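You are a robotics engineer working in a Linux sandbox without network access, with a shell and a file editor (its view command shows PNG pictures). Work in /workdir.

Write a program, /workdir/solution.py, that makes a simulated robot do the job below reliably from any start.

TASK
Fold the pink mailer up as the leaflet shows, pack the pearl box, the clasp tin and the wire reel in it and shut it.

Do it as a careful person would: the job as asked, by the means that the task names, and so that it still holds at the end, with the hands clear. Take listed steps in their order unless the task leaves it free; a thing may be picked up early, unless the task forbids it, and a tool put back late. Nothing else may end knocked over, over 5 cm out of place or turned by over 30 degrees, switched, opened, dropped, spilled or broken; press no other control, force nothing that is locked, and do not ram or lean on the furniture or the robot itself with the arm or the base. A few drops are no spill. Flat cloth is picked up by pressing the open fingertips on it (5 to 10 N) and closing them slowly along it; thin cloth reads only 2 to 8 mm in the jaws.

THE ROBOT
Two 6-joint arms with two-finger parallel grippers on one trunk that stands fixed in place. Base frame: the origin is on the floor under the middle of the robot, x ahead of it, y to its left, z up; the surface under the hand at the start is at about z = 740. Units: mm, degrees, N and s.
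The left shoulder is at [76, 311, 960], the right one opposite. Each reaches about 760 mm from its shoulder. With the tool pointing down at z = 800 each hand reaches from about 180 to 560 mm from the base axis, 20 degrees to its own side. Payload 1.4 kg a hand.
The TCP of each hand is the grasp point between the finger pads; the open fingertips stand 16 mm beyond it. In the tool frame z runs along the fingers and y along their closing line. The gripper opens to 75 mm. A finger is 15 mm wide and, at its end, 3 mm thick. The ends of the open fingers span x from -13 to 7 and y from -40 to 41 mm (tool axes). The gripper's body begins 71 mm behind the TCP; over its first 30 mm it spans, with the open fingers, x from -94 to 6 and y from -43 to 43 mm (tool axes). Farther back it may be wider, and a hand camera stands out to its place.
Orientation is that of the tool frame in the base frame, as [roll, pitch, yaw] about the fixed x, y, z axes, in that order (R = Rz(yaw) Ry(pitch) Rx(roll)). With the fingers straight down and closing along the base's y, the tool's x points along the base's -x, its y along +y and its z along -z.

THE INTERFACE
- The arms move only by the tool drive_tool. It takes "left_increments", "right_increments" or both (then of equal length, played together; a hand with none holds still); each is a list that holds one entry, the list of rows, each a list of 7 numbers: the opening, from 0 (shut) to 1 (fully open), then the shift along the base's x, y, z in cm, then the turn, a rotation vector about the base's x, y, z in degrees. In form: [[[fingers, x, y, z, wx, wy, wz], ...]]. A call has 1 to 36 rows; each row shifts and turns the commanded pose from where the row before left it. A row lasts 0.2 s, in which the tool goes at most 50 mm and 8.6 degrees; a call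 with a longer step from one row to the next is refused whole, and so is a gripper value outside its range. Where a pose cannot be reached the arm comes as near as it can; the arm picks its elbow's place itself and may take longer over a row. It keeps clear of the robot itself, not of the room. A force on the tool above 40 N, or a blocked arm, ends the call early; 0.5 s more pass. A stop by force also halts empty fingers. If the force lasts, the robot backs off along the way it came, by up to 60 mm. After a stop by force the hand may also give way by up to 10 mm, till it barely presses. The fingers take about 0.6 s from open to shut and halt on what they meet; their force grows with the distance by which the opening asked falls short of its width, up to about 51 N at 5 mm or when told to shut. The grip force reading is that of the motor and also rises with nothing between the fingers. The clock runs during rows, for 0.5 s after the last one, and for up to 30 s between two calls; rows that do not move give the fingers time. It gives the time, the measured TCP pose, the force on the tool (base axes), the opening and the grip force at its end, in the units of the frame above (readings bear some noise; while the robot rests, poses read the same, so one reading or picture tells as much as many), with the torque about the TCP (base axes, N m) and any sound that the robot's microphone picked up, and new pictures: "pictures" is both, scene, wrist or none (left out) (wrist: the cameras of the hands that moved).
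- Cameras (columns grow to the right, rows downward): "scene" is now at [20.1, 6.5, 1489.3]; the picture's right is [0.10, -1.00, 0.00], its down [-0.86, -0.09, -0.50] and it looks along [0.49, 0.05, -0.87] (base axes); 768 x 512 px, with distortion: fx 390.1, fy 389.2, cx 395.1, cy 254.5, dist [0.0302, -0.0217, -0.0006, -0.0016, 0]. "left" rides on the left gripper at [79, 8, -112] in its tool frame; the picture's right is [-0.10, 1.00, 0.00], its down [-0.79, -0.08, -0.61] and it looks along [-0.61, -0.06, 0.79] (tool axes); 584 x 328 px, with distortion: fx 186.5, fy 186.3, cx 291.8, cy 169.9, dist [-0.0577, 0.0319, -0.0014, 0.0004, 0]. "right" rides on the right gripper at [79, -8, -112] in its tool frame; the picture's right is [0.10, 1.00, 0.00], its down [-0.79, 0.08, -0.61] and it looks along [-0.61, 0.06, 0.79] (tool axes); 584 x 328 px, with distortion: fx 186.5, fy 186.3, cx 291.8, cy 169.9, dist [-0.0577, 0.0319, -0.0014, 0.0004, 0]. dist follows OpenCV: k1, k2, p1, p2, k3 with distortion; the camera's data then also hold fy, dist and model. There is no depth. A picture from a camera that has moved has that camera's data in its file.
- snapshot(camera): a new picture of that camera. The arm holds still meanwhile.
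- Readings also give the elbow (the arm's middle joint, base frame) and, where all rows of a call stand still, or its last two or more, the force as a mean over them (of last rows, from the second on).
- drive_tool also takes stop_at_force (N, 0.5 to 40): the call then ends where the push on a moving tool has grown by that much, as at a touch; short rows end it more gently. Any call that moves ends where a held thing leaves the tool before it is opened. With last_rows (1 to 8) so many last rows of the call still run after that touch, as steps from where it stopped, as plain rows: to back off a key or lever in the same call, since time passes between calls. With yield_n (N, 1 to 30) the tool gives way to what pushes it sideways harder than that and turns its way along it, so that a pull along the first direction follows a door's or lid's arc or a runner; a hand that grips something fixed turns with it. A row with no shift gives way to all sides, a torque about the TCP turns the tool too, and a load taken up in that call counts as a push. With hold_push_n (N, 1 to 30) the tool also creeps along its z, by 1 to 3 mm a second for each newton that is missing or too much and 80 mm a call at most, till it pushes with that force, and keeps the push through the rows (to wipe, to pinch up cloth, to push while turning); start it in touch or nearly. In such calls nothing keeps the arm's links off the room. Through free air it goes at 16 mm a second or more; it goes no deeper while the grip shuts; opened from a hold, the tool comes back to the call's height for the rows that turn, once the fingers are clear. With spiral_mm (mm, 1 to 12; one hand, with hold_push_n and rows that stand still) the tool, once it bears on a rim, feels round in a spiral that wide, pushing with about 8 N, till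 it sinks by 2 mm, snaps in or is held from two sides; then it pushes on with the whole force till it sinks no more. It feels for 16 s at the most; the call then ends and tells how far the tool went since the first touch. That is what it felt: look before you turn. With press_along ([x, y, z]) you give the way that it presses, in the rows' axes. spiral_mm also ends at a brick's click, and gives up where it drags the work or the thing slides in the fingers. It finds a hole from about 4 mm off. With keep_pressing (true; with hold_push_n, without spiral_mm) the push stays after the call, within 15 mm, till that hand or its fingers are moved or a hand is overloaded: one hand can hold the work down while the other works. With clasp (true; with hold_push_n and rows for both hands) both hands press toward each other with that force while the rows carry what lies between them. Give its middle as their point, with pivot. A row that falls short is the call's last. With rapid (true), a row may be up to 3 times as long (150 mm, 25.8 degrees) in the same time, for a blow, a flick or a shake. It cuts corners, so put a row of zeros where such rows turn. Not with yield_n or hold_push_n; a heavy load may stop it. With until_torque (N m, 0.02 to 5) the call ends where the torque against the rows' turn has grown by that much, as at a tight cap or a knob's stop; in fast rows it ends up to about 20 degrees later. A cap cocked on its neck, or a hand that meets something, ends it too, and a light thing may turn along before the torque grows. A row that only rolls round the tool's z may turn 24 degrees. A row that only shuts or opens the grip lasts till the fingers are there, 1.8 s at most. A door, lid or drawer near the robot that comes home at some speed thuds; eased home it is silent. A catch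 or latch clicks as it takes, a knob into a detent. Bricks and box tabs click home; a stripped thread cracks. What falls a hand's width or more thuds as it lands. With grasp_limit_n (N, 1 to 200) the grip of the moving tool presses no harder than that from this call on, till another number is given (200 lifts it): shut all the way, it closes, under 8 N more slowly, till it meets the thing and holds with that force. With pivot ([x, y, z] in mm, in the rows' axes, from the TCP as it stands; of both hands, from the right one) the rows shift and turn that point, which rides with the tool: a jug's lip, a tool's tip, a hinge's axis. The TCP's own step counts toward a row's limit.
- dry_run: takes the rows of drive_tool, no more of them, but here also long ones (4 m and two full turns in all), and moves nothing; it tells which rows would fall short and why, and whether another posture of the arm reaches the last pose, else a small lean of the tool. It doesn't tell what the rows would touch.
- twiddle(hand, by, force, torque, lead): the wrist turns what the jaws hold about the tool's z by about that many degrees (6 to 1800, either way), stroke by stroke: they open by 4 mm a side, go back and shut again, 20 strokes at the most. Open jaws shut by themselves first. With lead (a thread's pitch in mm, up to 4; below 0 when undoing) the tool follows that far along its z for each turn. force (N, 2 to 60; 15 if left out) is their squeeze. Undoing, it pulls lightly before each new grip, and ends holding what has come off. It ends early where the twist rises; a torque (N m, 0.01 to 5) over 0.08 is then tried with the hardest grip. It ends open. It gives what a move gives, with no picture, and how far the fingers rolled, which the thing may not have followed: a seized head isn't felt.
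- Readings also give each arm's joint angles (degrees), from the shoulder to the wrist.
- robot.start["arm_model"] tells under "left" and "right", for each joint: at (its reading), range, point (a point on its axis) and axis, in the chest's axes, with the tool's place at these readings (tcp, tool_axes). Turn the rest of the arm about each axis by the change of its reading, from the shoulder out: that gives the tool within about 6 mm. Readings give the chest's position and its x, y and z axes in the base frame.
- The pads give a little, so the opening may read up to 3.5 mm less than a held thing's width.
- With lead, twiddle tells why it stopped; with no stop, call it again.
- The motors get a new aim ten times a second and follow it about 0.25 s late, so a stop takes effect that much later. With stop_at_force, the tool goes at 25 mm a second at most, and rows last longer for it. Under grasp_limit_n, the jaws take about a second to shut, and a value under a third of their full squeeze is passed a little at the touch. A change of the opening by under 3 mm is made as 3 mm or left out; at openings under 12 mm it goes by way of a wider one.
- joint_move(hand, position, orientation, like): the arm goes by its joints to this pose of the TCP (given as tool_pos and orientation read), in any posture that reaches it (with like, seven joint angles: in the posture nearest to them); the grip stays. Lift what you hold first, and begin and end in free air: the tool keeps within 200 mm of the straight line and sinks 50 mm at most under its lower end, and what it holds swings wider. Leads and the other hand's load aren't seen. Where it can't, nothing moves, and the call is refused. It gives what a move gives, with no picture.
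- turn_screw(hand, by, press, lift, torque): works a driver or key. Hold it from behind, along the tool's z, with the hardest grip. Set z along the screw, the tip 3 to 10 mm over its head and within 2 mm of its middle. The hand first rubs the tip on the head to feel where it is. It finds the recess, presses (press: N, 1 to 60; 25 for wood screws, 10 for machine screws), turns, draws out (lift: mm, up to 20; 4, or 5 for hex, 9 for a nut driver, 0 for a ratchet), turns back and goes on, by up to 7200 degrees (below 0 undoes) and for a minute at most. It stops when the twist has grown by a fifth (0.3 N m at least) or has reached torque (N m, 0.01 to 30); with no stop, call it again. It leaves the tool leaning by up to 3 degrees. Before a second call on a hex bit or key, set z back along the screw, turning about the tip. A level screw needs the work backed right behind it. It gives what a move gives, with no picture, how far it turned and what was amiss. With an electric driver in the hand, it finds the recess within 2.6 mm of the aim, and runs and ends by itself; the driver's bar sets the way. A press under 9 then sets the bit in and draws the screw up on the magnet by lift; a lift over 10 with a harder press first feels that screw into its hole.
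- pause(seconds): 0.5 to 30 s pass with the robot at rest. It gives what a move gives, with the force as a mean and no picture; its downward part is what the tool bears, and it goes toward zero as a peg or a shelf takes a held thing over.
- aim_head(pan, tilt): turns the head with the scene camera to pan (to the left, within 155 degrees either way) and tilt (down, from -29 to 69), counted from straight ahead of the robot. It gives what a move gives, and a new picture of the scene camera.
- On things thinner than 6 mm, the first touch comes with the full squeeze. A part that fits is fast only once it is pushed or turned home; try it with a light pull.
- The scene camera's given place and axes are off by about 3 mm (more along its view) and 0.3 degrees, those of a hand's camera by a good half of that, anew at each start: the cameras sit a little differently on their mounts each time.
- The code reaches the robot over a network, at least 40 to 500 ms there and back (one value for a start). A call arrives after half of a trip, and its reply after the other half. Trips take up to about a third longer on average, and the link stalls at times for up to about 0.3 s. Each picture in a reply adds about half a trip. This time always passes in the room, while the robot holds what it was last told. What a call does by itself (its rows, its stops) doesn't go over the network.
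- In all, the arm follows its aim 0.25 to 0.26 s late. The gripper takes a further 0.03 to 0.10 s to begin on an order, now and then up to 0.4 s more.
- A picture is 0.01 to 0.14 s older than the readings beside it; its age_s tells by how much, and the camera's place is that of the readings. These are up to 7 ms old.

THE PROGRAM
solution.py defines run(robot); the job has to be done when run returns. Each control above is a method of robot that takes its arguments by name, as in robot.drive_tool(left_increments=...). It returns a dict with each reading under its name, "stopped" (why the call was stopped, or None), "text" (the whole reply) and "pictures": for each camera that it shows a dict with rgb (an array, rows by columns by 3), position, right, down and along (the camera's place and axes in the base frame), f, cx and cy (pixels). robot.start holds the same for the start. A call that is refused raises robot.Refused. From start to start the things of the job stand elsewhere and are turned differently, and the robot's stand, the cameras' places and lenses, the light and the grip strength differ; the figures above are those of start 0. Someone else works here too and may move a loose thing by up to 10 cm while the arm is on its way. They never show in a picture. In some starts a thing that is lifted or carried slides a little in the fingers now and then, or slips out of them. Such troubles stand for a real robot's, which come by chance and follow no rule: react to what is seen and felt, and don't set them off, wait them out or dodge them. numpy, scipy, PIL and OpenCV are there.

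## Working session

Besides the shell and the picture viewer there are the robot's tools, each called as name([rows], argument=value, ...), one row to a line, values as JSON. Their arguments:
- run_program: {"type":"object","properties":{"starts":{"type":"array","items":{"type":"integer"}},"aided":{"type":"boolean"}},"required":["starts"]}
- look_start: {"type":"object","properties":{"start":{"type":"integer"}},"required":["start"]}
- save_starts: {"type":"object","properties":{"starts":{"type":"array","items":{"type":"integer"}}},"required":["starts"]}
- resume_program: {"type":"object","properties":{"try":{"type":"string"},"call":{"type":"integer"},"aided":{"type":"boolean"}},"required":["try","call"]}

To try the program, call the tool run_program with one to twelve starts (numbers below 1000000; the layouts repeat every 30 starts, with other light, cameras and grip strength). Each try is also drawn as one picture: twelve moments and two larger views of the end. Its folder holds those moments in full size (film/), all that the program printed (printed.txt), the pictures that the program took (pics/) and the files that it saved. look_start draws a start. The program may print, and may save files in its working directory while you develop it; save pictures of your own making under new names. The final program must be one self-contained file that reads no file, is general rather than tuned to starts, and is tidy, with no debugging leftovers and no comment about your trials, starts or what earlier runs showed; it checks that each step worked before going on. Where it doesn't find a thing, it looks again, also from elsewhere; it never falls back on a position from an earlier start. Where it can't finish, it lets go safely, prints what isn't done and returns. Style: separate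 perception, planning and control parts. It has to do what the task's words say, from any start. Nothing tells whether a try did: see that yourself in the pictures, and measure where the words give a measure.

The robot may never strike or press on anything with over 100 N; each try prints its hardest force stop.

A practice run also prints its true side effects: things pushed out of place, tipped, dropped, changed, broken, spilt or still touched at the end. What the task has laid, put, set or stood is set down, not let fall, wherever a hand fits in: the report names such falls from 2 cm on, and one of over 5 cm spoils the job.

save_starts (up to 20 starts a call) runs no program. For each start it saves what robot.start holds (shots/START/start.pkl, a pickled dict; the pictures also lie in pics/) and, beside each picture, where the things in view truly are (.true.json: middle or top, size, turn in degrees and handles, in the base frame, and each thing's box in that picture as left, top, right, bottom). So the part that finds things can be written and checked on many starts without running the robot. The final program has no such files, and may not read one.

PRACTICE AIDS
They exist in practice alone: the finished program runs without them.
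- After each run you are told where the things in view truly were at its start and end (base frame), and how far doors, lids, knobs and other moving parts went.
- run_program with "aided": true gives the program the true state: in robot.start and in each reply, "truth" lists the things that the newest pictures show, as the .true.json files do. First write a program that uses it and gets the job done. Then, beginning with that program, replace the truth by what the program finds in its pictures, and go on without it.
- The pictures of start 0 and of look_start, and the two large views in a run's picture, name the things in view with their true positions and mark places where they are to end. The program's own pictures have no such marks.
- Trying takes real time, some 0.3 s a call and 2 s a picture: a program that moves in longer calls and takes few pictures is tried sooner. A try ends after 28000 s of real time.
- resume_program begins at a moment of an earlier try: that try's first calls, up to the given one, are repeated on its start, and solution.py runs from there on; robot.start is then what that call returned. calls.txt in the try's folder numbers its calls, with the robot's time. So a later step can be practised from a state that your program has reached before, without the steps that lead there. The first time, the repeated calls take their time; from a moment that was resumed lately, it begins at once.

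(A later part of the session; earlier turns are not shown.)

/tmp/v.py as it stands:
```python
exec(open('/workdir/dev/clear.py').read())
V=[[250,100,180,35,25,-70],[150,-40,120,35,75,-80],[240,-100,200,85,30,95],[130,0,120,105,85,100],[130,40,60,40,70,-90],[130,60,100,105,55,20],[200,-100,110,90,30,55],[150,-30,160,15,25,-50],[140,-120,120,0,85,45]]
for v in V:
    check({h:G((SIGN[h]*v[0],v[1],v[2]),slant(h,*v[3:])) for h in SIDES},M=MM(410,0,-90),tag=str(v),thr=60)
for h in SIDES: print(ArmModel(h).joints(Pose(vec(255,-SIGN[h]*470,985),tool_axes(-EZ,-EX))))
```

```bash
cd /workdir && cat src/d3_eyes.py src/d_perception.py; cat dev/v.py; cat dev/build.sh
```

```text
class Eyes:
    """Takes the pictures, and keeps what they have shown of the table, the mailer and the items."""

    SCENE, TILT = "scene", 55

    def __init__(self, robot, hands):
        self.robot, self.hands = robot, hands
        self.calibration = Calibration({side: hand.model for side, hand in hands.items()})
        self.table = self.mailer = self.backdrop = None
        self.items = things_to_pack()

    def turn_head(self, pan=0):
        self.robot.aim_head(pan=pan, tilt=self.TILT)

    def sight(self, camera, reply=None):
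        """A picture, placed as the calibration has it, with the robot's own parts masked."""
        picture = Picture((reply or self.robot.snapshot(camera=camera))["pictures"][camera])
        placing = len(self.calibration.placings)
        if camera == self.SCENE:
            sighting = Sighting(None, None, picture.camera, picture, placing)
            picture.hide([TRUNK])
        else:
            hand = self.hands[camera]
            sighting = Sighting(camera, hand.q, hand.tcp.inverse() @ picture.camera, picture, placing)
        picture.camera = self.calibration.camera(sighting)
        for side, hand in self.hands.items():
            picture.hide(hand.model.bodies(hand.q, hand.gap, 3)[:3] if side == camera
                         else hand.model.bodies(hand.q, hand.gap, 8))
        return sighting

    def mailer_sight(self, camera, reply=None):
        """As sight, with the items and the leaflet's pink drawings masked as well."""
        sighting = self.sight(camera, reply)
        sighting.picture.hide([padded(item.corners(), 4) for item in self.items if item.pose])
        if camera == self.SCENE:
            sighting.picture.clear[self.backdrop] = 0
        return sighting

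    def survey(self):
        """Finds the table and the flat blank; says whether the blank is in view."""
        picture = self.sight(self.SCENE).picture
        self.table = find_table(picture)
        foot = picture.project(vec(self.table.leaflet + 5, 0, TABLE_Z))[1]
        pink = cv2.dilate((picture.pink > 0.3).astype(np.uint8), np.ones((5, 5), np.uint8)) > 0
        self.backdrop = pink & (np.arange(len(pink)) < foot)[:, None]
        picture.clear[self.backdrop] = 0
        self.mailer = search_mailer(picture, Mailer(None), range(0, 360, 30))
        return self.mailer is not None and mismatch(mailer_view(picture, self.mailer), self.mailer) < 0.2

    def calibrate(self, sightings):
        """Learns from sightings of the blank where it now lies."""
        self.calibration.placings.append(self.mailer.frame)
        self.calibration.learn(sightings)
        self.mailer = self.mailer.placed(self.calibration.placings[-1])

    def look(self, expected=None, cameras=()):
        """Finds the mailer again, and measures the creases for which new angles are expected."""
        scene, creases = self.mailer_sight(self.SCENE).picture, list(expected or ())
        guesses = [self.mailer.folded(expected), self.mailer] if expected else [self.mailer]
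        mailer = locate_mailer(scene, guesses, creases)
        views = [mailer_view(scene, mailer)]
        if creases:
            close = [mailer_view(self.mailer_sight(side).picture, mailer, 100, 2) for side in cameras]
            likely = {name: [guess.angles[name] for guess in guesses] for name in creases}
            mailer = measure_creases(views + close, mailer, likely)
        self.mailer = fit_mailer(views, mailer, grains=(2, 1))

    def mailer_has_moved(self):
        return has_moved(self.mailer_sight(self.SCENE).picture, self.mailer)

    def spot(self, camera, items):
        """Notes where a new picture shows the items; gives back those that it does not show."""
        poses = find_items(self.sight(camera).picture, items, self.table)
        for item in items:
            item.pose = poses.get(item.name, item.pose)
        return [item for item in items if item.name not in poses]


# ======================================================================================
# Perception
# ======================================================================================

class Picture:
    """An undistorted picture as maps of colour, with its camera and the pixels that are clear."""

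    def __init__(self, shot):
        self.lens = np.array([[shot["f"], 0, shot["cx"]], [0, shot["fy"], shot["cy"]], [0, 0, 1]])
        axes = Rotation.from_matrix(np.column_stack([shot["right"], shot["down"], shot["along"]]))
        self.camera = Pose(vec(*shot["position"]), axes.as_matrix())
        rgb = np.asarray(shot["rgb"], np.float32)
        size = [-(-n // 16) * 16 for n in rgb.shape[1::-1]]
        maps = cv2.initUndistortRectifyMap(self.lens, vec(*shot["dist"]), None, self.lens, size, cv2.CV_32FC1)
        inside = cv2.remap(np.ones(rgb.shape[:2], np.uint8), *maps, cv2.INTER_NEAREST)
        self.clear = cv2.erode(inside, np.ones((5, 5), np.uint8))
        rgb = cv2.GaussianBlur(cv2.remap(rgb, *maps, cv2.INTER_LINEAR), (0, 0), 0.6)
        red, green, blue = np.log(rgb + 8).transpose(2, 0, 1)
        self.light, self.warmth = (red + green + blue) / 3, red - blue
        magenta = red + blue - 2 * green
        card = cv2.erode((abs(magenta - 0.4) < 0.17).astype(np.uint8), np.ones((5, 5), np.uint8)) > 0
        level = np.median(magenta[card]) if card.sum() > 300 else 0.38
        self.pink = np.clip((magenta - level + 0.26) / 0.2, 0, 1) * (self.warmth > -0.3)

    def project(self, points, camera=None):
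        """Pixels of points; those behind the camera land far outside the picture."""
        local = (camera or self.camera).inverse().apply(points)
        return local[..., :2] / np.maximum(local[..., 2:], 4) * self.lens.diagonal()[:2] + self.lens[:2, 2]

    def at_height(self, pixel, z):
        ray = self.camera.R @ np.linalg.solve(self.lens, vec(*pixel, 1))
        return self.camera.p + ray * (z - self.camera.p[2]) / ray[2]

    def sample(self, values, points):
        return map_coordinates(values, np.moveaxis(self.project(points), -1, 0)[::-1], order=1)

    def hide(self, bodies):
        """Marks the pixels that convex bodies may cover."""
        for points in bodies:
            if self.camera.inverse().apply(points)[:, 2].max() > 15:
                cv2.fillConvexPoly(self.clear, cv2.convexHull(self.project(points).astype(np.int32)), 0)


class View:
    """A window of a picture in which a drawing of a model is compared with a map of what is seen."""

    def __init__(self, picture, seen, around, margin, coarseness=1):
        pixels, limit = picture.project(around), np.array(seen.shape[::-1])
        self.low = np.clip((pixels.min(0) - margin) // 16 * 16, 0, limit - 16).astype(int)
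        high = np.clip((pixels.max(0) + margin) // 16 * 16 + 16, self.low + 16, limit).astype(int)
        window = np.s_[self.low[1]:high[1], self.low[0]:high[0]]
        self.picture, self.coarseness, self.levels = picture, coarseness, {}
        self.seen, self.clear = seen[window].astype(np.float32), picture.clear[window].astype(np.float32)

    def misfit(self, layers, grain):
        """Drawing less picture, at `grain` pixels a cell. A layer is polygons and their value."""
        grain *= self.coarseness
        size = (self.seen.shape[1] // grain, self.seen.shape[0] // grain)
        if grain not in self.levels:
            self.levels[grain] = [cv2.resize(a, size, interpolation=cv2.INTER_AREA)
                                  for a in (self.seen * self.clear, self.clear)]
        seen, clear = self.levels[grain]
        canvas = np.zeros((size[1] * 4, size[0] * 4), np.uint8)
        for polygons, value in layers:
            corners = ((polygons - self.low + 0.5) * 4 / grain - 0.5) * 16
            cv2.fillPoly(canvas, corners.round().astype(np.int32), 255 * value, cv2.LINE_8, 4)
        drawn = cv2.resize(canvas, size, interpolation=cv2.INTER_AREA) * np.float32(1 / 255)
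        return cv2.GaussianBlur(drawn * clear - seen, (0, 0), 1.0).ravel()


def fit(misfit, spread, step, grains):
    """Robust Gauss-Newton from coarse to fine: the best offsets and what the pictures tell of them.

    `step` is the change of each offset that moves the drawing by about a pixel.
    """
    offsets, prior = np.zeros(len(spread)), np.diag(1 / vec(*spread) ** 2)
    for grain in grains:
        steps = 0.7 * grain * vec(*step)
        for _ in range(7):
            error = misfit(offsets, grain)
            slopes = np.array([misfit(offsets + d, grain) - misfit(offsets - d, grain)
                               for d in np.diag(steps)]) / (2 * steps[:, None])
            weighted = slopes * (3 / (1 + (error / 0.35) ** 2))
            information = weighted @ slopes.T
            change = np.linalg.solve(information + prior, -weighted @ error - prior @ offsets)
            offsets = offsets + np.clip(1.2 * change, -3 * steps, 3 * steps)
            if (abs(change) < 0.15 * steps).all():
                break
    return offsets, information


class MailerDrawing:
    """Draws the mailer as a camera sees it: pink faces, and cut edges that are not pink."""

    ORIGIN = vec(-240, -130)

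    def __init__(self):
        self.chart = np.full((430, 480), -1, np.int32)
        for index, panel in enumerate(PANELS.values()):
            cv2.fillPoly(self.chart, [(panel.outline[:, :2] - self.ORIGIN).round().astype(np.int32)], index)
        self.outlines, owners, cuts = [], [], []
        for index, (name, panel) in enumerate(PANELS.items()):
            corners = panel.outline
            points = np.vstack([np.linspace(a, b, int(np.linalg.norm(b - a) / 14) + 1, endpoint=False)
                                for a, b in zip(corners, np.roll(corners, -1, 0))])
            self.outlines.append(np.array([points + EZ * CARD / 2, points - EZ * CARD / 2]))
            joined = [p for n, p in PANELS.items() if p.parent and name in (n, p.parent)]
            for a, b in zip(points, np.roll(points, -1, 0)):
                if not any(abs((vec(a, b) - p.crease) @ p.outward).max() < 0.1 for p in joined):
                    owners.append(index)
                    cuts.append([a + EZ * CARD / 2, b + EZ * CARD / 2, b - EZ * CARD / 2, a - EZ * CARD / 2])
        self.owners, self.cuts = np.array(owners), np.array(cuts)

    def layers(self, mailer, picture, camera=None):
        poses = [mailer.frame @ pose for pose in mailer.placements().values()]
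        camera = camera or picture.camera
        faces = [(face[None], 1) for pose, outline in zip(poses, self.outlines)
                 for face in picture.project(pose.apply(outline), camera)]
        origins, axes = np.array([pose.p for pose in poses]), np.array([pose.R for pose in poses])
        cuts = self.cuts @ axes[self.owners].transpose(0, 2, 1) + origins[self.owners, None]
        outward = np.cross(cuts[:, 1] - cuts[:, 0], cuts[:, 0] - cuts[:, 3])
        outward /= np.linalg.norm(outward, axis=1, keepdims=True)
        middles = cuts.mean(1) + outward
        facing = ((camera.p - middles) * outward).sum(1) > 0
        cuts, middles = cuts[facing], middles[facing]
        starts, eye = (middles - origins[:, None]) @ axes, (camera.p - origins[:, None]) @ axes
        share = starts[..., 2] / (starts[..., 2] - eye[..., 2] + 1e-9)
        hits = starts[..., :2] + share[..., None] * (eye - starts)[..., :2] - self.ORIGIN
        hits = np.clip(hits, 0, (479, 429)).round().astype(int)
        struck = self.chart[hits[..., 1], hits[..., 0]] == np.arange(len(poses))[:, None]
        hidden = (struck & (share > 0) & (share < 1)).any(0)
        return faces + [(picture.project(cuts[~hidden], camera), 0)]


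DRAWING = MailerDrawing()


def mailer_view(picture, mailer, margin=40, coarseness=1):
    return View(picture, picture.pink, mailer.corners(), margin, coarseness)


def mailer_misfit(views, mailer, grain):
    return np.concatenate([view.misfit(DRAWING.layers(mailer, view.picture), grain) for view in views])


def mailer_cost(views, mailer, grain=2):
    return np.log1p((mailer_misfit(views, mailer, grain) / 0.35) ** 2).sum()


def fit_mailer(views, mailer, creases=(), grains=(4, 2, 1)):
    """The mailer moved on the table, and folded at the given creases, to match the pictures."""
    def changed(x):
        moved = Mailer(mailer.frame.turned(EZ * x[2], mailer.frame.p).shifted(vec(x[0], x[1], 0)), mailer.angles)
        return moved.folded({name: mailer.angles[name] + by for name, by in zip(creases, x[3:])})

    levers = [max(PANELS[name].length, {"back wall": 150, "lid": 130}.get(name, 50)) for name in creases]
    offsets, _ = fit(lambda x, grain: mailer_misfit(views, changed(x), grain),
                     [40, 40, 15] + [10] * len(creases), [2, 2, 0.8] + [150 / r for r in levers], grains)
    return changed(offsets)


def search_mailer(picture, mailer, yaws):
    """Looks for the mailer, folded as given, all over the picture and at all these headings."""
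    card = cv2.morphologyEx((picture.pink > 0.5) * picture.clear, cv2.MORPH_OPEN, np.ones((3, 3), np.uint8))
    count, _, stats, middles = cv2.connectedComponentsWithStats(card)
    if count < 2 or stats[1:, cv2.CC_STAT_AREA].max() < 1500:
        return None
    corners = mailer.placed(Pose(np.zeros(3))).corners()
    middle = (corners.min(0) + corners.max(0)) / 2
    spot = picture.at_height(middles[1 + stats[1:, cv2.CC_STAT_AREA].argmax()], TABLE_Z + middle[2])
    views = [View(picture, picture.pink, spot[None], 180)]
    guesses = [mailer.placed(on_table(*(spot - turn(EZ * yaw) @ middle)[:2], yaw)) for yaw in yaws]
    guesses = [fit_mailer(views, guess, grains=(8, 4)) for guess in guesses]
    return fit_mailer(views, min(guesses, key=lambda guess: mailer_cost(views, guess)), grains=(2, 1))


def mismatch(view, mailer):
    """Share of the mailer's area in the picture that the model fails to explain."""
    wrong = abs(view.misfit(DRAWING.layers(mailer, view.picture), 2)) > 0.6
    return 4 * wrong.sum() / max((view.seen * view.clear).sum(), 500)


def locate_mailer(picture, guesses, creases=()):
    """The guess that fits the picture best, sought farther afield if none fits well where it is."""
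    views = [View(picture, picture.pink, np.vstack([guess.corners() for guess in guesses]), 100)]
    best = min((fit_mailer(views, guess, creases, (4, 2)) for guess in guesses), key=lambda m: mailer_cost(views, m))
    if mismatch(views[0], best) > 0.25:
        elsewhere = search_mailer(picture, best, range(0, 360, 30))
        if elsewhere and mailer_cost(views, elsewhere) < 0.8 * mailer_cost(views, best):
            return elsewhere
    return best


def measure_creases(views, mailer, likely):
    """The mailer with creases at the angles that the pictures show, given likely angles for each."""
    def cost(name, angle):
        doubt = min(30, ((abs(angle - vec(*likely[name])).min()) / 12) ** 2)
        return mailer_cost(views, mailer.folded({name: angle})) + doubt

    for name in list(likely) * (2 if len(likely) > 1 else 1):
        angles = np.r_[mailer.angles[name], (-44 if "ear" in name else -16):125:7]
        mailer = mailer.folded({name: min(angles, key=lambda angle: cost(name, angle))})
    return fit_mailer(views, mailer, list(likely), (2, 1))


def has_moved(picture, mailer):
    views = [mailer_view(picture, mailer)]
    seen = fit_mailer(views, mailer, grains=(8, 4, 2))
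    return (apart(seen.frame, mailer.frame) > 8
            and mailer_cost(views, seen) < 0.8 * mailer_cost(views, mailer) - 30)


@dataclass
class Table:
    """The free depth of the table: from its front edge to the foot of the leaflet."""
    edge: float
    leaflet: float

    def holds(self, point, margin=0.0):
        return self.edge + margin < point[0] < self.leaflet - margin and abs(point[1]) < 600 - margin


def table_grid(xs, ys):
    return np.stack(np.meshgrid(xs, ys, [TABLE_Z], indexing="ij"), -1)[:, :, 0]


def wood_colour(picture):
    """Warmth and lightness of the table top."""
    grid = table_grid(np.arange(360, 680, 8.0), np.arange(-560, 560, 8.0))
    warmth, light, pink, clear = (picture.sample(values, grid) for values in
                                  (picture.warmth, picture.light, picture.pink, picture.clear))
    bare = (clear > 0) & (pink < 0.2) & (warmth > 0.25)
    return (np.median(warmth[bare]), np.median(light[bare])) if bare.sum() > 30 else (0.65, 4.3)


def find_table(picture):
    wood, _ = wood_colour(picture)
    xs, ys = np.arange(180, 960, 2.0), np.arange(-540, 541, 4.0)
    warmth, pink, clear = (picture.sample(values, table_grid(xs, ys))
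                           for values in (picture.warmth, picture.pink, picture.clear))
    known = (clear > 0) & (pink < 0.2)
    bare = ((warmth > wood - 0.14) & known).sum(1)
    edge = xs[np.argmin(np.cumsum((bare - 0.6 * known.sum(1))[xs < 450]))]
    paper = ((warmth < wood - 0.3) & known).sum(1) * 4
    behind = (paper > 250) & (xs > edge + 380)
    return Table(edge, xs[behind.argmax()] if behind.any() else xs[-1])


def find_items(picture, items, table):
    """Poses of those items that the picture shows whole, told apart by colour and size."""
    wood, wood_light = wood_colour(picture)
    foreign = np.clip((wood - 0.2 - picture.warmth) / 0.28, 0, 1) * (1 - picture.pink)
    foreign = cv2.GaussianBlur(foreign, (0, 0), 0.7)
    solid = cv2.morphologyEx((foreign > 0.5) * picture.clear, cv2.MORPH_OPEN, np.ones((5, 5), np.uint8))
    count, labels, stats, middles = cv2.connectedComponentsWithStats(solid)
    best = {}
    for label in range(1, count):
        spot = picture.at_height(middles[label], TABLE_Z + ITEM_HEIGHT / 2)
        if not table.holds(spot, 5) or picture.camera.inverse().apply(spot)[2] < 0:
            continue
        blob = labels == label
        blue = np.percentile(picture.warmth[blob], 30) < wood - 1.1
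        dark = np.percentile(picture.light[blob], 30) < wood_light - 0.1
        name = "clasp tin" if blue else "wire reel" if dark else "pearl box"
        for item in (i for i in items if i.name == name):
            pose, error = fit_item(picture, foreign, item, spot, stats[label, cv2.CC_STAT_AREA])
            if error < best.get(name, (None, 0.3))[1]:
                best[name] = pose, error
    return {name: pose for name, (pose, _) in best.items()}


def fit_item(picture, foreign, item, spot, area):
    """Lays the item's outline over a blob: its pose, and the share of its area that does not match."""
    def outline(x):
        pose = on_table(spot[0] + x[0], spot[1] + x[1], x[2])
        return cv2.convexHull(picture.project(item.corners(pose)).astype(np.float32))[:, 0]

    def misfit(x, grain):
        return view.misfit([(outline(x)[None], 1)], grain)

    expected = cv2.contourArea(outline(np.zeros(3)))
    if not 0.55 < area / expected < 1.7:
        return None, np.inf
    view = View(picture, foreign, item.corners(on_table(*spot[:2], 0)), 0.3 * np.sqrt(expected))
    yaw = 0 if item.round else min(range(0, 180, 15), key=lambda a: (misfit(vec(0, 0, a), 1) ** 2).sum())
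    scale = np.linalg.norm(spot - picture.camera.p) / picture.lens[0, 0]
    offsets, _ = fit(lambda x, grain: misfit(x + EZ * yaw, grain), (15, 15, 15), (scale, scale, 2 * scale), (2, 1))
    best = offsets + EZ * yaw
    near = np.zeros(view.seen.shape, np.uint8)
    cv2.fillConvexPoly(near, (1.25 * outline(best) - 0.25 * outline(best).mean(0) - view.low).astype(np.int32), 1)
    wrong = (abs(misfit(best, 1)) > 0.5) | (view.clear.ravel() == 0)
    return on_table(spot[0] + best[0], spot[1] + best[1], best[2]), (wrong * near.ravel()).sum() / expected


import sys,glob,pickle,json
src=open('/tmp/final.py').read(); exec(src); w=open('/workdir/dev/wrap.py').read(); exec(w[:w.index('class Spy')])
def load(run): return pickle.load(open(glob.glob(f'/workdir/runs/{run}*/log.pkl')[0],'rb'))
def hand_of(e,h):
    H=Hand(h,e['r']); H.model.errors=e['errors'][h]; H.aim=e['aim'][h]; return H
def show(run,a,b,sides='lr',keys=None):
    prev=None
    for e in load(run)['log']:
        if not a<=e['n']<=b: continue
        F=thaw(e['frame']); o=f"{e['n']} {e['where'][:9]}"
        if 'left_tool_pos' in e['r']:
            for h in SIDES:
                if h[0] not in sides: continue
                H=hand_of(e,h); t=F.inverse()@H.tip; g=thaw(e['goal'][h]).seen_from(F.inverse())
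                o+=f" {h[0]}{t.p} e{t.p-g.pose.p} F{F.R.T@H.force} g{H.gap:.0f}"
        if 'scene' in e['r']['pictures'] and e['raw']:
            o+=f" => {[int(v) for v in e['raw']['centre'][:2]]} {e['raw']['yaw']:.0f} t{e['raw']['tilt']} "+' '.join(f'{abbr(k)}{v:.0f}'+'?'*(k not in e['fresh']) for k,v in sorted(e['ang'].items()) if (abbr(k) in keys if keys else abs(v)>2))
        if e['call']=='snapshot' and 'scene' not in e['r']['pictures']: continue
        import re; o=re.sub(r'\s+',' ',o).replace('[ ','[').replace('.','').replace('-0','0')
        if e['call']=='snapshot' and prev: prev+=o[o.find(' =>'):] if '=>' in o else ''
        else:
            if prev: print(prev)
            prev=o
    print(prev)
if __name__=='__main__':
    a=sys.argv; show(a[1],int(a[2]),int(a[3]),a[4] if len(a)>4 else 'lr',a[5].split(',') if len(a)>5 else None)
# usage: build.sh [final | dev [RUN_START STEP]]
cd /workdir
cat src/a_geom.py src/b_arm.py src/c_mailer.py src/d_perception.py src/d2_calibration.py src/d3_eyes.py src/e_planning.py src/f_control.py src/g_job.py > /tmp/final.py
if [ "$1" = final ]; then cp /tmp/final.py solution.py; else
python3 - "$@" <<'P'
import sys,pickle,glob,os
a=sys.argv[1:]; st=None
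if len(a)>2:
    L=pickle.load(open(glob.glob(f'/workdir/runs/{a[1]}/log.pkl')[0],'rb')); n,st=L['states'][int(a[2])]; print('resume try',a[1],'call',n)
open('/workdir/solution.py','w').write(open('/tmp/final.py').read()+f"\nSTATE={st!r}\nUNTIL={os.environ.get('UNTIL','99')}\nTRACE={os.environ.get('TRACE','()')}\n"+open('/workdir/dev/wrap.py').read())
P
fi
python3 -m py_compile solution.py; wc -l /tmp/final.py
```

```bash
cd /workdir && cat dev/wrap.py | head -120; python3 dev/v.py 105_start0 415 470 l LOW,LWT,LIW,BW,FW,LBE,LFE
```

```text
import pickle, base64, time, zlib, traceback, sys
np.set_printoptions(precision=0, suppress=True, linewidth=200)
def abbr(n): return ''.join(w[0] for w in n.split()).upper() if ' ' in n else n
def things(r):
    t=r.get('truth',[]); return t['things'] if isinstance(t,dict) else t
def freeze(o):
    if isinstance(o,(Pose,Goal,Mailer,Item,Table,Hold)): return ('@',type(o).__name__,freeze(vars(o)))
    if isinstance(o,dict): return {k:freeze(v) for k,v in o.items()}
    if isinstance(o,list): return [freeze(v) for v in o]
    return o
def thaw(o):
    if isinstance(o,tuple) and len(o)==3 and isinstance(o[0],str) and o[0]=='@': return globals()[o[1]](**thaw(o[2]))
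    if isinstance(o,dict): return {k:thaw(v) for k,v in o.items()}
    if isinstance(o,list): return [thaw(v) for v in o]
    return o
class Spy:
    def __init__(s,robot): s.robot=robot; s.start=robot.start; s.Refused=robot.Refused; s.n=0; s.log=[]; s.ang={}; s.items={}; s.fresh=set(); s.M=None; s.raw=None; s.job=None; s.t=0; s.take(robot.start)
    def take(s,r):
        seen={}; s.t=r.get('time_s',s.t)
        for x in things(r):
            if x['name']=='pink mailer': s.M=on_table(*x['centre'][:2],x['yaw']); s.raw=x
            elif 'now' in x: n=x['name'][12:]; n='tuck' if 'tuck' in n else n; s.ang[n]=x['now']; seen[n]=x
            elif 'pink' not in x['name']: s.items[x['name']]=x
        if not seen or s.M is None: return
        s.fresh=set(seen); ax=lambda n: s.M.R.T@vec(*seen[n]['axis'])
        def tilt(n,e):
            u=ax(n)*(-1 if 'right' in n else 1)*e; return np.degrees(np.arctan2(u[2],u[1]*e))
        def put(n,v):
            if n not in s.fresh and len(v): s.ang[n]=float(np.mean(v)); s.fresh.add(n)
        for end,e in END_SIGN.items(): put(end+' wall',[tilt(n,e) for n in seen if n.endswith(end+' ear')])
        if 'back wall' in s.fresh: put('lid',[wrap(tilt(n,1)-s.ang['back wall']) for n in seen if 'wing' in n])
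    def where(s):
        f=sys._getframe(); o=[]
        while f:
            if isinstance(f.f_locals.get('self'),Job) and f.f_code.co_name not in('work','look','<lambda>'): o.append(f.f_code.co_name)
            f=f.f_back
        return o[0] if o else ''
    def __getattr__(s,k):
        def f(**kw):
            r=getattr(s.robot,k)(**kw); s.n+=1; s.take(r); j=s.job
            q={a:b for a,b in r.items() if a!='pictures'}; q['pictures']={c:{a:b for a,b in p.items() if a!='rgb'} for c,p in r.get('pictures',{}).items()}
            s.log.append(dict(n=s.n,where=s.where(),call=k,r=q,ang=dict(s.ang),fresh=set(s.fresh),raw=s.raw,frame=freeze(j.hands.frame),mailer=freeze(j.eyes.mailer),items=freeze(j.eyes.items),
                goal={h:freeze(j.motion[h].goal) for h in SIDES},aim={h:j.motion[h].aim for h in SIDES},errors={h:j.motion[h].model.errors for h in SIDES},scene=j.eyes.calibration.scene_errors))
            odd=[x for x in r['text'].split('\n') if not x.startswith(('left_','right_','chest','head','time_s','left joints','right joints','stops so far'))]
            if odd and k not in('snapshot','aim_head'): print(' !',s.n,s.where(),' | '.join(odd)[:110])
            return r
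        return f
def state_of(job,spy,step):
    e=job.eyes; d=dict(step=step,n=spy.n,ang=spy.ang,table=e.table,mailer=e.mailer,items=e.items,backdrop=e.backdrop,scene=e.calibration.scene_errors,packers=job.packers)
    for h in SIDES: a=job.motion[h]; d[h]=[a.model.errors,a.aim,a.trim,a.goal]
    return base64.b64encode(zlib.compress(pickle.dumps(freeze(d)))).decode()
def restore(job,spy,state):
    d=thaw(pickle.loads(zlib.decompress(base64.b64decode(state)))); e=job.eyes; spy.n=d['n']; spy.ang={**d['ang'],**spy.ang}
    e.table,e.mailer,e.items,e.backdrop,e.calibration.scene_errors,job.packers=[d[k] for k in('table','mailer','items','backdrop','scene','packers')]; job.hands.frame=e.mailer.frame
    for h in SIDES: a=job.motion[h]; a.model.errors,a.aim,a.trim,a.goal=d[h]
    return d['step']
def run(robot):
    spy=Spy(robot); job=Job(spy); spy.job=job; first=restore(job,spy,STATE) if STATE else 0; states={}; V=open('verbose.txt','w'); looks=[]
    look=job.eyes.look; t0=time.process_time(); now=[first]
    def loud(expected=None,cameras=()):
        n0=spy.n; before=freeze(job.mailer); look(expected,cameras); m=job.mailer; f=m.frame
        looks.append(dict(n0=n0,n=spy.n,expected=expected,cameras=cameras,before=before,after=freeze(m),where=spy.where()))
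        o=f'{spy.n} {spy.where()} {f.p[:2]} {yaw_of(f):.0f}'
        if spy.M: o+=f' d{f.p[:2]-spy.M.p[:2]} {wrap(yaw_of(f)-yaw_of(spy.M)):.0f} t{spy.raw["tilt"]}'
        print(o,*[f'{abbr(k)} {m.angles[k]:.0f}/{spy.ang.get(k,0):.0f}'+'?'*(k not in spy.fresh) for k in expected or ()],file=V)
    job.eyes.look=loud
    init=Setback.__init__
    def noisy(self,*a): init(self,*a); print(' setback',spy.n,spy.where(),str(a[0])[:60]); print(' setback',spy.n,spy.where(),a,file=V)
    Setback.__init__=noisy
    play=job.motion._play
    def traced(*a,**k):
        play(*a,**k)
        if now[0] in TRACE: r=job.motion.reply; [spy.snapshot(camera=c) for c in ['scene']+[c for c in SIDES if c in TRACE]]; job.motion.reply=r
    job.motion._play=traced
    move=job.motion.move
    def split(paths,rest=0,**k):
        n=max(len(p) for p in paths.values())
        if now[0] not in TRACE or n<2: return move(paths,rest=rest,**k)
        for i in range(n): move({h:[p[min(i,len(p)-1)]] for h,p in paths.items()},rest=rest*(i==n-1),**k)
    job.motion.move=split
    work=job.work
    def counted(action,expected,done,trouble,*a,**k):
        def d():
            ok=done()
            if not ok or a and not a[0](): print(' redo',spy.n,trouble[4:],*[f'{abbr(k)} {job.angles[k]:.0f}/{spy.ang.get(k,0):.0f}' for k in expected])
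            return ok
        if TRACE: k['tries']=1
        work(action,expected,d,trouble,*a,**k)
    job.work=counted
    try:
        for i,(name,step) in enumerate(job.steps()):
            if i<first: continue
            now[0]=i; states[i]=(spy.n,state_of(job,spy,i)); print('--',i,name,spy.n,spy.t,file=V)
            if i>UNTIL: break
            step()
        print('DONE',end=' ')
    except (Failure,Setback,robot.Refused) as e: print('FAILED step',now[0],spy.n,repr(e)[:150])
    except Exception: print(traceback.format_exc()[-900:])
    finally:
        pickle.dump(dict(log=spy.log,states=states,looks=looks,table=freeze(job.eyes.table),backdrop=job.eyes.backdrop),open('log.pkl','wb')); V.close()
        print(f'calls {spy.n} t {spy.t:.0f} cpu {time.process_time()-t0:.0f}')
415 hold_down l[-200 -50 191] e[0 0 1] F[-1 -2 -1] g0
416 right_wal l[-182 124 124] e[0 1 2] F[0 -1 1] g0
417 right_wal l[-111 138 97] e[1 1 0] F[1 0 -2] g0
418 right_wal l[-115 59 126] e[-3 6 0] F[1 -3 0] g0
419 right_wal l[-115 55 127] e[-3 2 0] F[1 -2 0] g0
420 right_wal l[-114 55 127] e[-2 2 0] F[1 -2 0] g0
421 right_wal l[-113 53 127] e[-1 0 1] F[2 -1 0] g0
422 right_wal l[-232 -8 144] e[0 -1 1] F[2 -6 0] g0
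423 right_wal l[-91 -96 96] e[-1 2 2] F[0 -2 0] g0
424 right_wal l[-71 -86 34] e[-1 2 0] F[2 1 -2] g0
425 right_wal l[-69 -88 34] e[1 1 0] F[0 1 0] g0
426 right_wal l[-70 -61 45] e[0 -3 -1] F[0 2 2] g0
427 right_wal l[-70 -61 44] e[0 -3 -2] F[2 3 -1] g0
428 right_wal l[-71 -61 45] e[-1 -3 -2] F[1 2 -2] g0
429 right_wal l[-71 -61 45] e[-1 -2 -2] F[0 2 -1] g0
430 right_wal l[-90 -77 105] e[0 2 0] F[-1 -1 1] g0
431 roll_side l[-254 -6 71] e[1 2 1] F[1 -2 1] g0
432 roll_side l[-244 -7 8] e[1 1 0] F[2 0 -1] g0
433 roll_side l[-245 -8 8] e[0 0 0] F[0 0 -1] g0
434 roll_side l[-218 -10 5] e[-1 -2 -3] F[2 -2 1] g0
435 roll_side l[-177 -7 75] e[-1 1 -2] F[3 -2 1] g0
436 roll_side l[-135 -6 84] e[0 1 2] F[3 -1 -1] g30
437 roll_side l[-100 -5 68] e[2 -1 1] F[0 -1 -1] g58
438 roll_side l[-76 -2 41] e[6 5 7] F[1 1 -2] g40
439 roll_side l[-90 -1 25] e[4 7 5] F[-1 0 -4] g18
440 snap_tabs l[-93 -1 25] e[2 7 5] F[-1 -1 -1] g8
441 snap_tabs l[-94 -1 25] e[1 7 5] F[0 0 -2] g9
442 snap_tabs l[-92 -3 21] e[3 5 1] F[-2 -2 -10] g9
443 snap_tabs l[-93 -2 22] e[2 6 3] F[0 -2 1] g9
444 snap_tabs l[-93 -2 22] e[2 6 2] F[0 -2 -1] g8
445 snap_tabs l[-93 -2 22] e[2 6 2] F[1 -1 0] g9
446 snap_tabs l[-92 -3 21] e[3 5 1] F[-1 -2 -13] g9
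447 snap_tabs l[-94 -2 22] e[1 6 2] F[1 2 -1] g9
448 snap_tabs l[-93 -2 21] e[2 6 2] F[0 0 0] g8
449 snap_tabs l[-93 -2 21] e[2 6 2] F[-1 0 0] g9
450 snap_tabs l[-92 -6 14] e[3 2 -6] F[-1 -3 -10] g9
451 snap_tabs l[-94 -5 15] e[1 3 -4] F[-1 -1 0] g9
452 roll_side l[-94 -5 15] e[1 3 -4] F[0 -1 2] g30
453 roll_side l[-124 -41 104] e[1 2 -1] F[-1 -1 -1] g30
454 finish l[-199 -48 191] e[1 2 1] F[0 0 1] g0
455 finish l[-199 -48 191] e[1 2 1] F[-1 -1 1] g0
456 finish l[-199 -48 191] e[1 2 1] F[-1 -1 0] g0
457 finish l[-199 -48 191] e[1 2 1] F[-1 0 0] g0 => [442, -2] -90 t0 BW91 FW87 LBE89 LFE88 LIW64 LOW51 LWT40
461 hold_down l[-199 -49 191] e[1 2 1] F[-1 -1 1] g0 => [442, -2] -90 t0 BW91 FW87 LBE89? LFE88? LIW64? LOW51? LWT40
463 hold_down l[-199 -49 191] e[1 2 1] F[-1 -1 0] g0
464 hold_down l[-199 -49 191] e[1 2 1] F[0 0 0] g0
465 hold_down l[-199 -49 191] e[1 2 1] F[-1 -1 0] g0
466 hold_down l[-199 -49 191] e[1 2 1] F[0 -1 0] g0
467 hold_down l[-199 -49 191] e[1 2 1] F[-1 0 0] g0
468 hold_down l[-199 -49 192] e[1 2 2] F[1 -1 0] g0
469 roll_side l[-178 -23 97] e[1 1 0] F[-1 1 -1] g65
470 roll_side l[-128 -1 64] e[1 1 1] F[0 2 -1] g65
```

```bash
cd /workdir && cat src/b_arm.py src/d2_calibration.py; ls runs | tail -20
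```

```text
# ======================================================================================
# Model of an arm
# ======================================================================================

JOINT_LOW = vec(-148, -88, 20, -88, 2, -118)
JOINT_HIGH = vec(173, 118, 175, 88, 178, 118)
JOINT_STIFFNESS = vec(80, 80, 80, 10, 10, 10) * 1000 * np.pi / 180    # N mm per degree
JOINT_FRICTION = vec(0.12, 0.37, 0.22, 0.29, 0.27, 0.2)                # degrees of lag
UNSEEN_FLEX = 0.06    # share of a joint's wind-up that lies beyond its motor's reading
UPPER_ARM, FOREARM, WRIST_LINK = 264.0, vec(-60, 0, 245), 74.0
WRIST_TO_TCP = vec(44.2, 0, 166.2)
TCP_TO_TIP = Pose(vec(3, 0, 15))
FULL_GAP = 75.0


SPHERE = np.array([unit(v) for v in product((-1, 0, 1), repeat=3) if any(v)])
TRUNK = np.array(list(product((-100, 158), (-380, 380), (878, 895))), float)


def padded(points, radius):
    """Points whose convex hull is that of the given ones, grown by a radius."""
    return (np.array(points, float)[:, None] + radius * SPHERE).reshape(-1, 3)


class ArmModel:
    """Kinematics of one arm, as its motors read it and as it truly stands.

    The errors are six joint offsets, the shift and tilt of the arm's foot, and the
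    shift and tilt of the hand camera on its mount.
    """

    ERROR_SPREAD = vec(1.2, 2, 2.5, 3, 2, 2, 5, 5, 4, 0.8, 0.8, 1.7, 1.7, 2.2, 0.2, 0.2)

    def __init__(self, side):
        self.sign = SIGN[side]
        self.foot = vec(60, -300 * self.sign, 960)
        self.errors = np.zeros(16)

    def chain(self, q):
        """Points on the six joint axes, the axes, and the TCP's pose."""
        R = turn(EZ * self.sign * q[0])
        shoulder, pitch_axis = self.foot + 20 * R[:, 0], R[:, 1]
        R = R @ turn(EY * q[1])
        elbow = shoulder + UPPER_ARM * R[:, 2]
        R = R @ turn(EY * q[2])
        wrist = elbow + R @ FOREARM
        R = R @ turn(EY * q[3])
        knuckle, swing_axis = wrist + WRIST_LINK * R[:, 2], self.sign * R[:, 0]
        R = R @ turn(EX * self.sign * (q[4] - 90)) @ turn(EZ * self.sign * q[5])
        points = np.array([self.foot, shoulder, elbow, wrist, knuckle, knuckle])
        axes = np.array([self.sign * EZ, pitch_axis, pitch_axis, pitch_axis, swing_axis,
                         self.sign * R[:, 2]])
        return points, axes, Pose(knuckle + R @ WRIST_TO_TCP, R)

    def read_tcp(self, q):
        return self.chain(q)[2]

    def read_joints(self, tcp):
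        """Joint angles for a TCP pose as it is read; a pose too far off gives a straight elbow."""
        knuckle = tcp.p - tcp.R @ WRIST_TO_TCP - self.foot
        heading = np.degrees(np.arctan2(knuckle[1], knuckle[0]))
        plane = turn(EZ * heading)
        along = plane.T @ tcp.R[:, 2]
        pitch = np.degrees(np.arctan2(along[0], along[2])) % 360
        swing = -np.degrees(np.arcsin(np.clip(along[1], -1, 1)))
        wrist = plane.T @ knuckle - 20 * EX - WRIST_LINK * vec(sin(pitch), 0, cos(pitch))
        forearm = np.linalg.norm(FOREARM)
        bend = np.arccos(np.clip((wrist @ wrist - UPPER_ARM ** 2 - forearm ** 2)
                                 / (2 * UPPER_ARM * forearm), -1, 1))
        shoulder = np.degrees(np.arctan2(wrist[0], wrist[2])
                              - np.arctan2(forearm * np.sin(bend), UPPER_ARM + forearm * np.cos(bend)))
        elbow = np.degrees(bend + np.arctan2(-FOREARM[0], FOREARM[2]))
        roll = (plane @ turn(EY * pitch) @ turn(EX * swing)).T @ tcp.R
        return vec(self.sign * heading, shoulder, elbow, pitch - shoulder - elbow,
                   90 + self.sign * swing, self.sign * np.degrees(np.arctan2(roll[1, 0], roll[0, 0])))

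    def footing(self, errors):
        tilt = turn([errors[9], errors[10], 0])
        return Pose(self.foot + errors[6:9] - tilt @ self.foot, tilt)

    def tip(self, q, errors=None):
        """True pose of the point between the fingertips at these joint readings."""
        errors = self.errors if errors is None else errors
        return self.footing(errors) @ self.read_tcp(q + errors[:6]) @ TCP_TO_TIP

    def joints(self, tip):
        """Joint readings at which the fingertips truly have this pose."""
        tcp = self.footing(self.errors).inverse() @ tip @ TCP_TO_TIP.inverse()
        return self.read_joints(tcp) - self.errors[:6]

    def camera(self, q, mount, errors=None):
        """True pose of the hand camera, whose given pose in the tool's frame is mount."""
        errors = self.errors if errors is None else errors
        true_mount = Pose(mount.p + errors[11:14], mount.R @ turn([errors[14], errors[15], 0]))
        return self.tip(q, errors) @ TCP_TO_TIP.inverse() @ true_mount

    def bodies(self, q, gap, margin):
        """Convex hulls round the two fingers, the gripper's body, and the parts behind it."""
        points, axes, _ = self.chain(q + self.errors[:6])
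        _, shoulder, elbow, wrist, knuckle, _ = self.footing(self.errors).apply(points)
        hand = [padded([(x, side * (gap / 2 + y), z) for y, x, z in
                        ((0, 4, 0), (0, -5, 0), (3, 4, 0), (3, -5, 0), (0, 4, -87), (0, -88, -87),
                         (19, 4, -87), (19, -88, -87))], margin) for side in (-1, 1)]
        hand += [padded(list(product((-97, 3), (-46, 46), (-117, -87))), margin),
                 padded([(-47, 0, -130), (-47, 0, -215)], 34 + margin),
                 padded([(0, 0, -150), (76, -8 * self.sign, -138)], 24 + margin)]
        swing_motor = knuckle - self.sign * axes[4] * 85
        return [self.tip(q).apply(part) for part in hand] + [
            padded(ends, radius + margin) for ends, radius in
            (((knuckle, swing_motor), 40), ((knuckle, wrist), 48), ((wrist, elbow), 58), ((elbow, shoulder), 58))]

    def margin(self, tip):
        """Degrees that the joints have left to their limits at this pose."""
        q = self.joints(tip)
        return min((q - JOINT_LOW).min(), (JOINT_HIGH - q).min())

    def jacobian(self, q, point):
        """Shift of a point on the tool (mm) and turn of the tool per degree of each joint."""
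        points, axes, _ = self.chain(q)
        return np.vstack([np.radians(np.cross(axes, point - points)).T, axes.T])

    def wind_up(self, q, force, point):
        """How far the soft joints must be aimed past q to exert this force at this point."""
        return np.degrees(self.jacobian(q, point)[:3].T @ force) / JOINT_STIFFNESS


@dataclass
class Sighting:
    """A camera's pose against the flat blank, as one picture shows it."""
    side: str        # None for the scene camera
    q: np.ndarray
    mount: Pose
    picture: Picture
    placing: int     # which of the blank's places it shows
    pose: Pose = None
    weight: np.ndarray = None


def nudged(pose, offsets):
    return pose @ Pose(offsets[:3], turn(offsets[3:]))


class Calibration:
    """Finds the errors of both arms and of the scene camera from pictures of the flat blank."""

    SCENE_SPREAD = vec(3, 3, 5, 0.3, 0.3, 0.3)
    SCATTER = vec(0.9, 0.9, 0.9, 0.3, 0.3, 0.3)    # of a hand camera about its arm's model

    def __init__(self, models):
        self.models, self.scene_errors = models, np.zeros(6)
        self.placings, self.sightings = [], []

    def camera(self, sighting, errors=None):
        if sighting.side is None:
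            return nudged(sighting.mount, self.scene_errors if errors is None else errors[None])
        return self.models[sighting.side].camera(sighting.q, sighting.mount, errors and errors[sighting.side])

    def measure(self, sighting, spread, grains):
        """Moves the camera till the blank, drawn where it is believed to lie, matches the picture."""
        blank, picture = Mailer(self.placings[sighting.placing]), sighting.picture
        camera = picture.camera = self.camera(sighting)
        view = mailer_view(picture, blank, 16 + 8 * grains[0])
        reach = np.linalg.norm(blank.corners() - camera.p, axis=1).mean() / picture.lens[0, 0]
        step = vec(0.7 * reach, 0.7 * reach, 1.5 * reach, *vec(45, 45, 110) / picture.lens[0, 0])
        offsets, information = fit(
            lambda x, grain: view.misfit(DRAWING.layers(blank, picture, nudged(camera, x)), grain),
            spread, step, grains)
        picture.camera = nudged(camera, offsets)
        sighting.pose = blank.frame.inverse() @ picture.camera
        doubt = np.linalg.inv(information * (0.5 if sighting.side else 0.2) + np.eye(6) * 1e-4)
        doubt += np.diag(self.SCATTER ** 2) * bool(sighting.side)
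        sighting.weight = np.linalg.inv(np.linalg.cholesky(doubt)) * (mismatch(view, blank) < 0.2)

    def adjust(self):
        """Solves for the errors and the blank's places that explain all sightings together."""
        def unpack(x):
            errors = {LEFT: x[:16], RIGHT: x[16:32], None: x[32:38]}
            return errors, [on_table(*place) for place in x[38:].reshape(-1, 3)]

        def residuals(x):
            errors, placings = unpack(x)
            misses = []
            for s in self.sightings:
                miss = (placings[s.placing] @ s.pose).inverse() @ self.camera(s, errors)
                misses.append(s.weight @ np.r_[miss.p, turn_vector(miss.R)])
            misses = np.array(misses)
            misses /= (1 + (misses ** 2).sum(1, keepdims=True) / 15) ** 0.35
            return np.r_[misses.ravel(), x[:38] / spread]

        spread = np.r_[ArmModel.ERROR_SPREAD, ArmModel.ERROR_SPREAD, self.SCENE_SPREAD]
        start = np.r_[self.models[LEFT].errors, self.models[RIGHT].errors, self.scene_errors,
                      np.ravel([(*frame.p[:2], yaw_of(frame)) for frame in self.placings])]
        result = least_squares(residuals, start, x_scale="jac", ftol=1e-4, max_nfev=12)
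        errors, self.placings = unpack(result.x)
        self.scene_errors = errors[None]
        for side in SIDES:
            self.models[side].errors = errors[side]

    def learn(self, sightings):
        """Takes in new sightings, first roughly and then finely."""
        known = bool(self.sightings)
        self.sightings += sightings
        for rough in (not known, False):
            for s in sightings:
                spread = [12] * 3 + [4] * 3 if rough else [4] * 3 + [1.2] * 3
                self.measure(s, spread if s.side else 2 * self.SCENE_SPREAD,
                             (16, 8, 4, 2) if rough and s.side else (4, 2, 1))
            self.adjust()



092_start8
093_start8
094_start8
095_start0
095_start3
095_start8
096_start0
097_start8
098_start0
099_start8
100_start0
100_start3
100_start8
101_start3
102_start8
103_start8
104_start3
105_start0
105_start3
105_start8
```

```bash
cd /workdir && TRACE='(7,"left")' UNTIL=7 sh dev/build.sh dev 105_start0 7; cat dev/mont.py
```

```text
resume try 105_start0 call 409
2185 /tmp/final.py
import sys,glob,cv2,numpy as np
# usage: mont.py run pattern-list cols scale [gamma]
run=glob.glob(f'/workdir/runs/{sys.argv[1]}_*')[0]
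fs=[]
for pat in sys.argv[2].split(','): fs+=sorted(glob.glob(f'{run}/pics/{pat}.png'))
cols=int(sys.argv[3]); sc=float(sys.argv[4]); ims=[]
for f in fs:
    im=cv2.imread(f)
    if 'scene' in f: im=cv2.resize(im[150:355,210:575],(584,328),interpolation=cv2.INTER_CUBIC)
    im=cv2.resize(im,None,fx=sc,fy=sc,interpolation=cv2.INTER_CUBIC if sc>1 else cv2.INTER_AREA)
    im=(255*(im/255.)**0.75).astype(np.uint8)
    cv2.putText(im,f.split('/')[-1][:-4],(3,14),0,0.5,(0,255,0),1); ims.append(im)
while len(ims)%cols: ims.append(ims[0]*0)
cv2.imwrite('/workdir/pics/t.png',np.vstack([np.hstack(ims[i:i+cols]) for i in range(0,len(ims),cols)]))
```

resume_program(try="105_start0", call=409, aided=true)

```text
start 0: the program ran to its end; ended at 997 s after 208 calls; force stops 0; side effects: none; picture: runs/106_start0/film.png
truly, at the start (base frame, mm): pink mailer middle [439.0, -56.0, 741.0], turned -143.0 degrees; pearl box middle [451.0, 373.0, 748.0], turned -125.0 degrees; pink mailer inside top [441.0, -59.0, 743.0], turned -143.0 degrees; clasp tin middle [552.0, 259.0, 748.0], turned -92.0 degrees; wire reel middle [483.0, -372.0, 748.0], turned -82.0 degrees; pink mailer right outer wall middle [335.0, -135.0, 741.0], turned to -0.0 degrees (shut 90.0, open 0.0); pink mailer right front ear middle [291.0, -60.0, 741.0], turned to -0.0 degrees (shut 90.0, open 0.0); pink mailer right wall top middle [308.0, -156.0, 741.0], turned to -0.0 degrees (shut 90.0, open 0.0); pink mailer right inner wall middle [281.0, -177.0, 741.0], turned to -0.0 degrees (shut 90.0, open 0.0); pink mailer right back ear middle [396.0, -198.0, 741.0], turned to 0.0 degrees (shut 90.0, open 0.0); pink mailer front wall middle [385.0, 13.0, 741.0], turned to 0.0 degrees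 (shut 90.0, open 0.0); pink mailer back wall middle [492.0, -126.0, 741.0], turned to -0.0 degrees (shut 90.0, open 0.0); pink mailer right lid wing middle [457.0, -262.0, 741.0], turned to 0.0 degrees (shut 90.0, open 0.0); pink mailer lid middle [545.0, -195.0, 741.0], turned to -0.0 degrees (shut 90.0, open 0.0); pink mailer left front ear middle [481.0, 86.0, 741.0], turned to -0.0 degrees (shut 90.0, open 0.0); pink mailer left outer wall middle [542.0, 23.0, 741.0], turned to -0.0 degrees (shut 90.0, open 0.0)
truly, at the end (base frame, mm): pink mailer middle [443.0, -2.0, 741.0], turned -90.0 degrees; pearl box middle [444.0, 435.0, 748.0], turned -160.0 degrees; pink mailer inside top [447.0, -2.0, 743.0], turned -90.0 degrees; clasp tin middle [562.0, 433.0, 748.0], turned -80.0 degrees; wire reel middle [476.0, -440.0, 748.0], turned -91.0 degrees; pink mailer left lid wing middle [505.0, 108.0, 859.0], turned to 0.7 degrees (shut 90.0, open 0.0); pink mailer right lid wing middle [505.0, -113.0, 859.0], turned to -2.4 degrees (shut 90.0, open 0.0); pink mailer left wall top middle [444.0, 135.0, 794.0], turned to 42.7 degrees (shut 90.0, open 0.0); pink mailer left inner wall middle [444.0, 106.0, 808.0], turned to 65.5 degrees (shut 90.0, open 0.0); pink mailer right inner wall middle [442.0, -200.0, 752.0], turned to 18.5 degrees (shut 90.0, open 0.0); pink mailer right front ear middle [409.0, -98.0, 773.0], turned to 88.6 degrees (shut 90.0, open 0.0); pink mailer left front ear middle [410.0, 94.0, 773.0], turned to 87.9 degrees (shut 90.0, open 0.0); pink mailer left outer wall middle [444.0, 116.0, 766.0], turned to 51.4 degrees (shut 90.0, open 0.0); pink mailer right wall top middle [442.0, -167.0, 742.0], turned to 0.2 degrees (shut 90.0, open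 0.0); pink mailer right outer wall middle [442.0, -132.0, 742.0], turned to 0.2 degrees (shut 90.0, open 0.0); pink mailer right back ear middle [473.0, -97.0, 771.0], turned to 90.5 degrees (shut 90.0, open 0.0)
truly, parts that move: pink mailer right outer wall turns from 90 (shut) to 0 (open) degrees: -0 at the start, -0.1 to 0.8 on the way, 0.2 at the end; pink mailer right front ear turns from 90 (shut) to 0 (open) degrees: -0 at the start, -27.9 to 167.1 on the way, 88.6 at the end; pink mailer right wall top turns from 90 (shut) to 0 (open) degrees: -0 at the start, -0.3 to 0.9 on the way, 0.2 at the end; pink mailer right inner wall turns from 90 (shut) to 0 (open) degrees: -0 at the start, -0.2 to 42.1 on the way, 18.5 at the end; pink mailer right back ear turns from 90 (shut) to 0 (open) degrees: 0 at the start, -69.2 to 155.3 on the way, 90.5 at the end; pink mailer front wall turns from 90 (shut) to 0 (open) degrees: 0 at the start, 0 to 146.6 on the way, 85.9 at the end; pink mailer back wall turns from 90 (shut) to 0 (open) degrees: -0 at the start, -0.1 to 159.7 on the way, 90.9 at the end; pink mailer right lid wing turns from 90 (shut) to 0 (open) degrees: 0 at the start, -18 to 43.1 on the way, -2.4 at the end
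 redo 617 left side wall does not lock LOW 53/51 LWT 31/43 LIW 78/66 BW 89/91 FW 86/86 lid -5/-8 LLW 3/1
 redo 617 left side wall does not lock LOW 53/51 LWT 31/43 LIW 78/66 BW 89/91 FW 86/86 lid -5/-8 LLW 3/1
FAILED step 7 617 Failure('the left side wall does not lock')
calls 617 t 996 cpu 5
```

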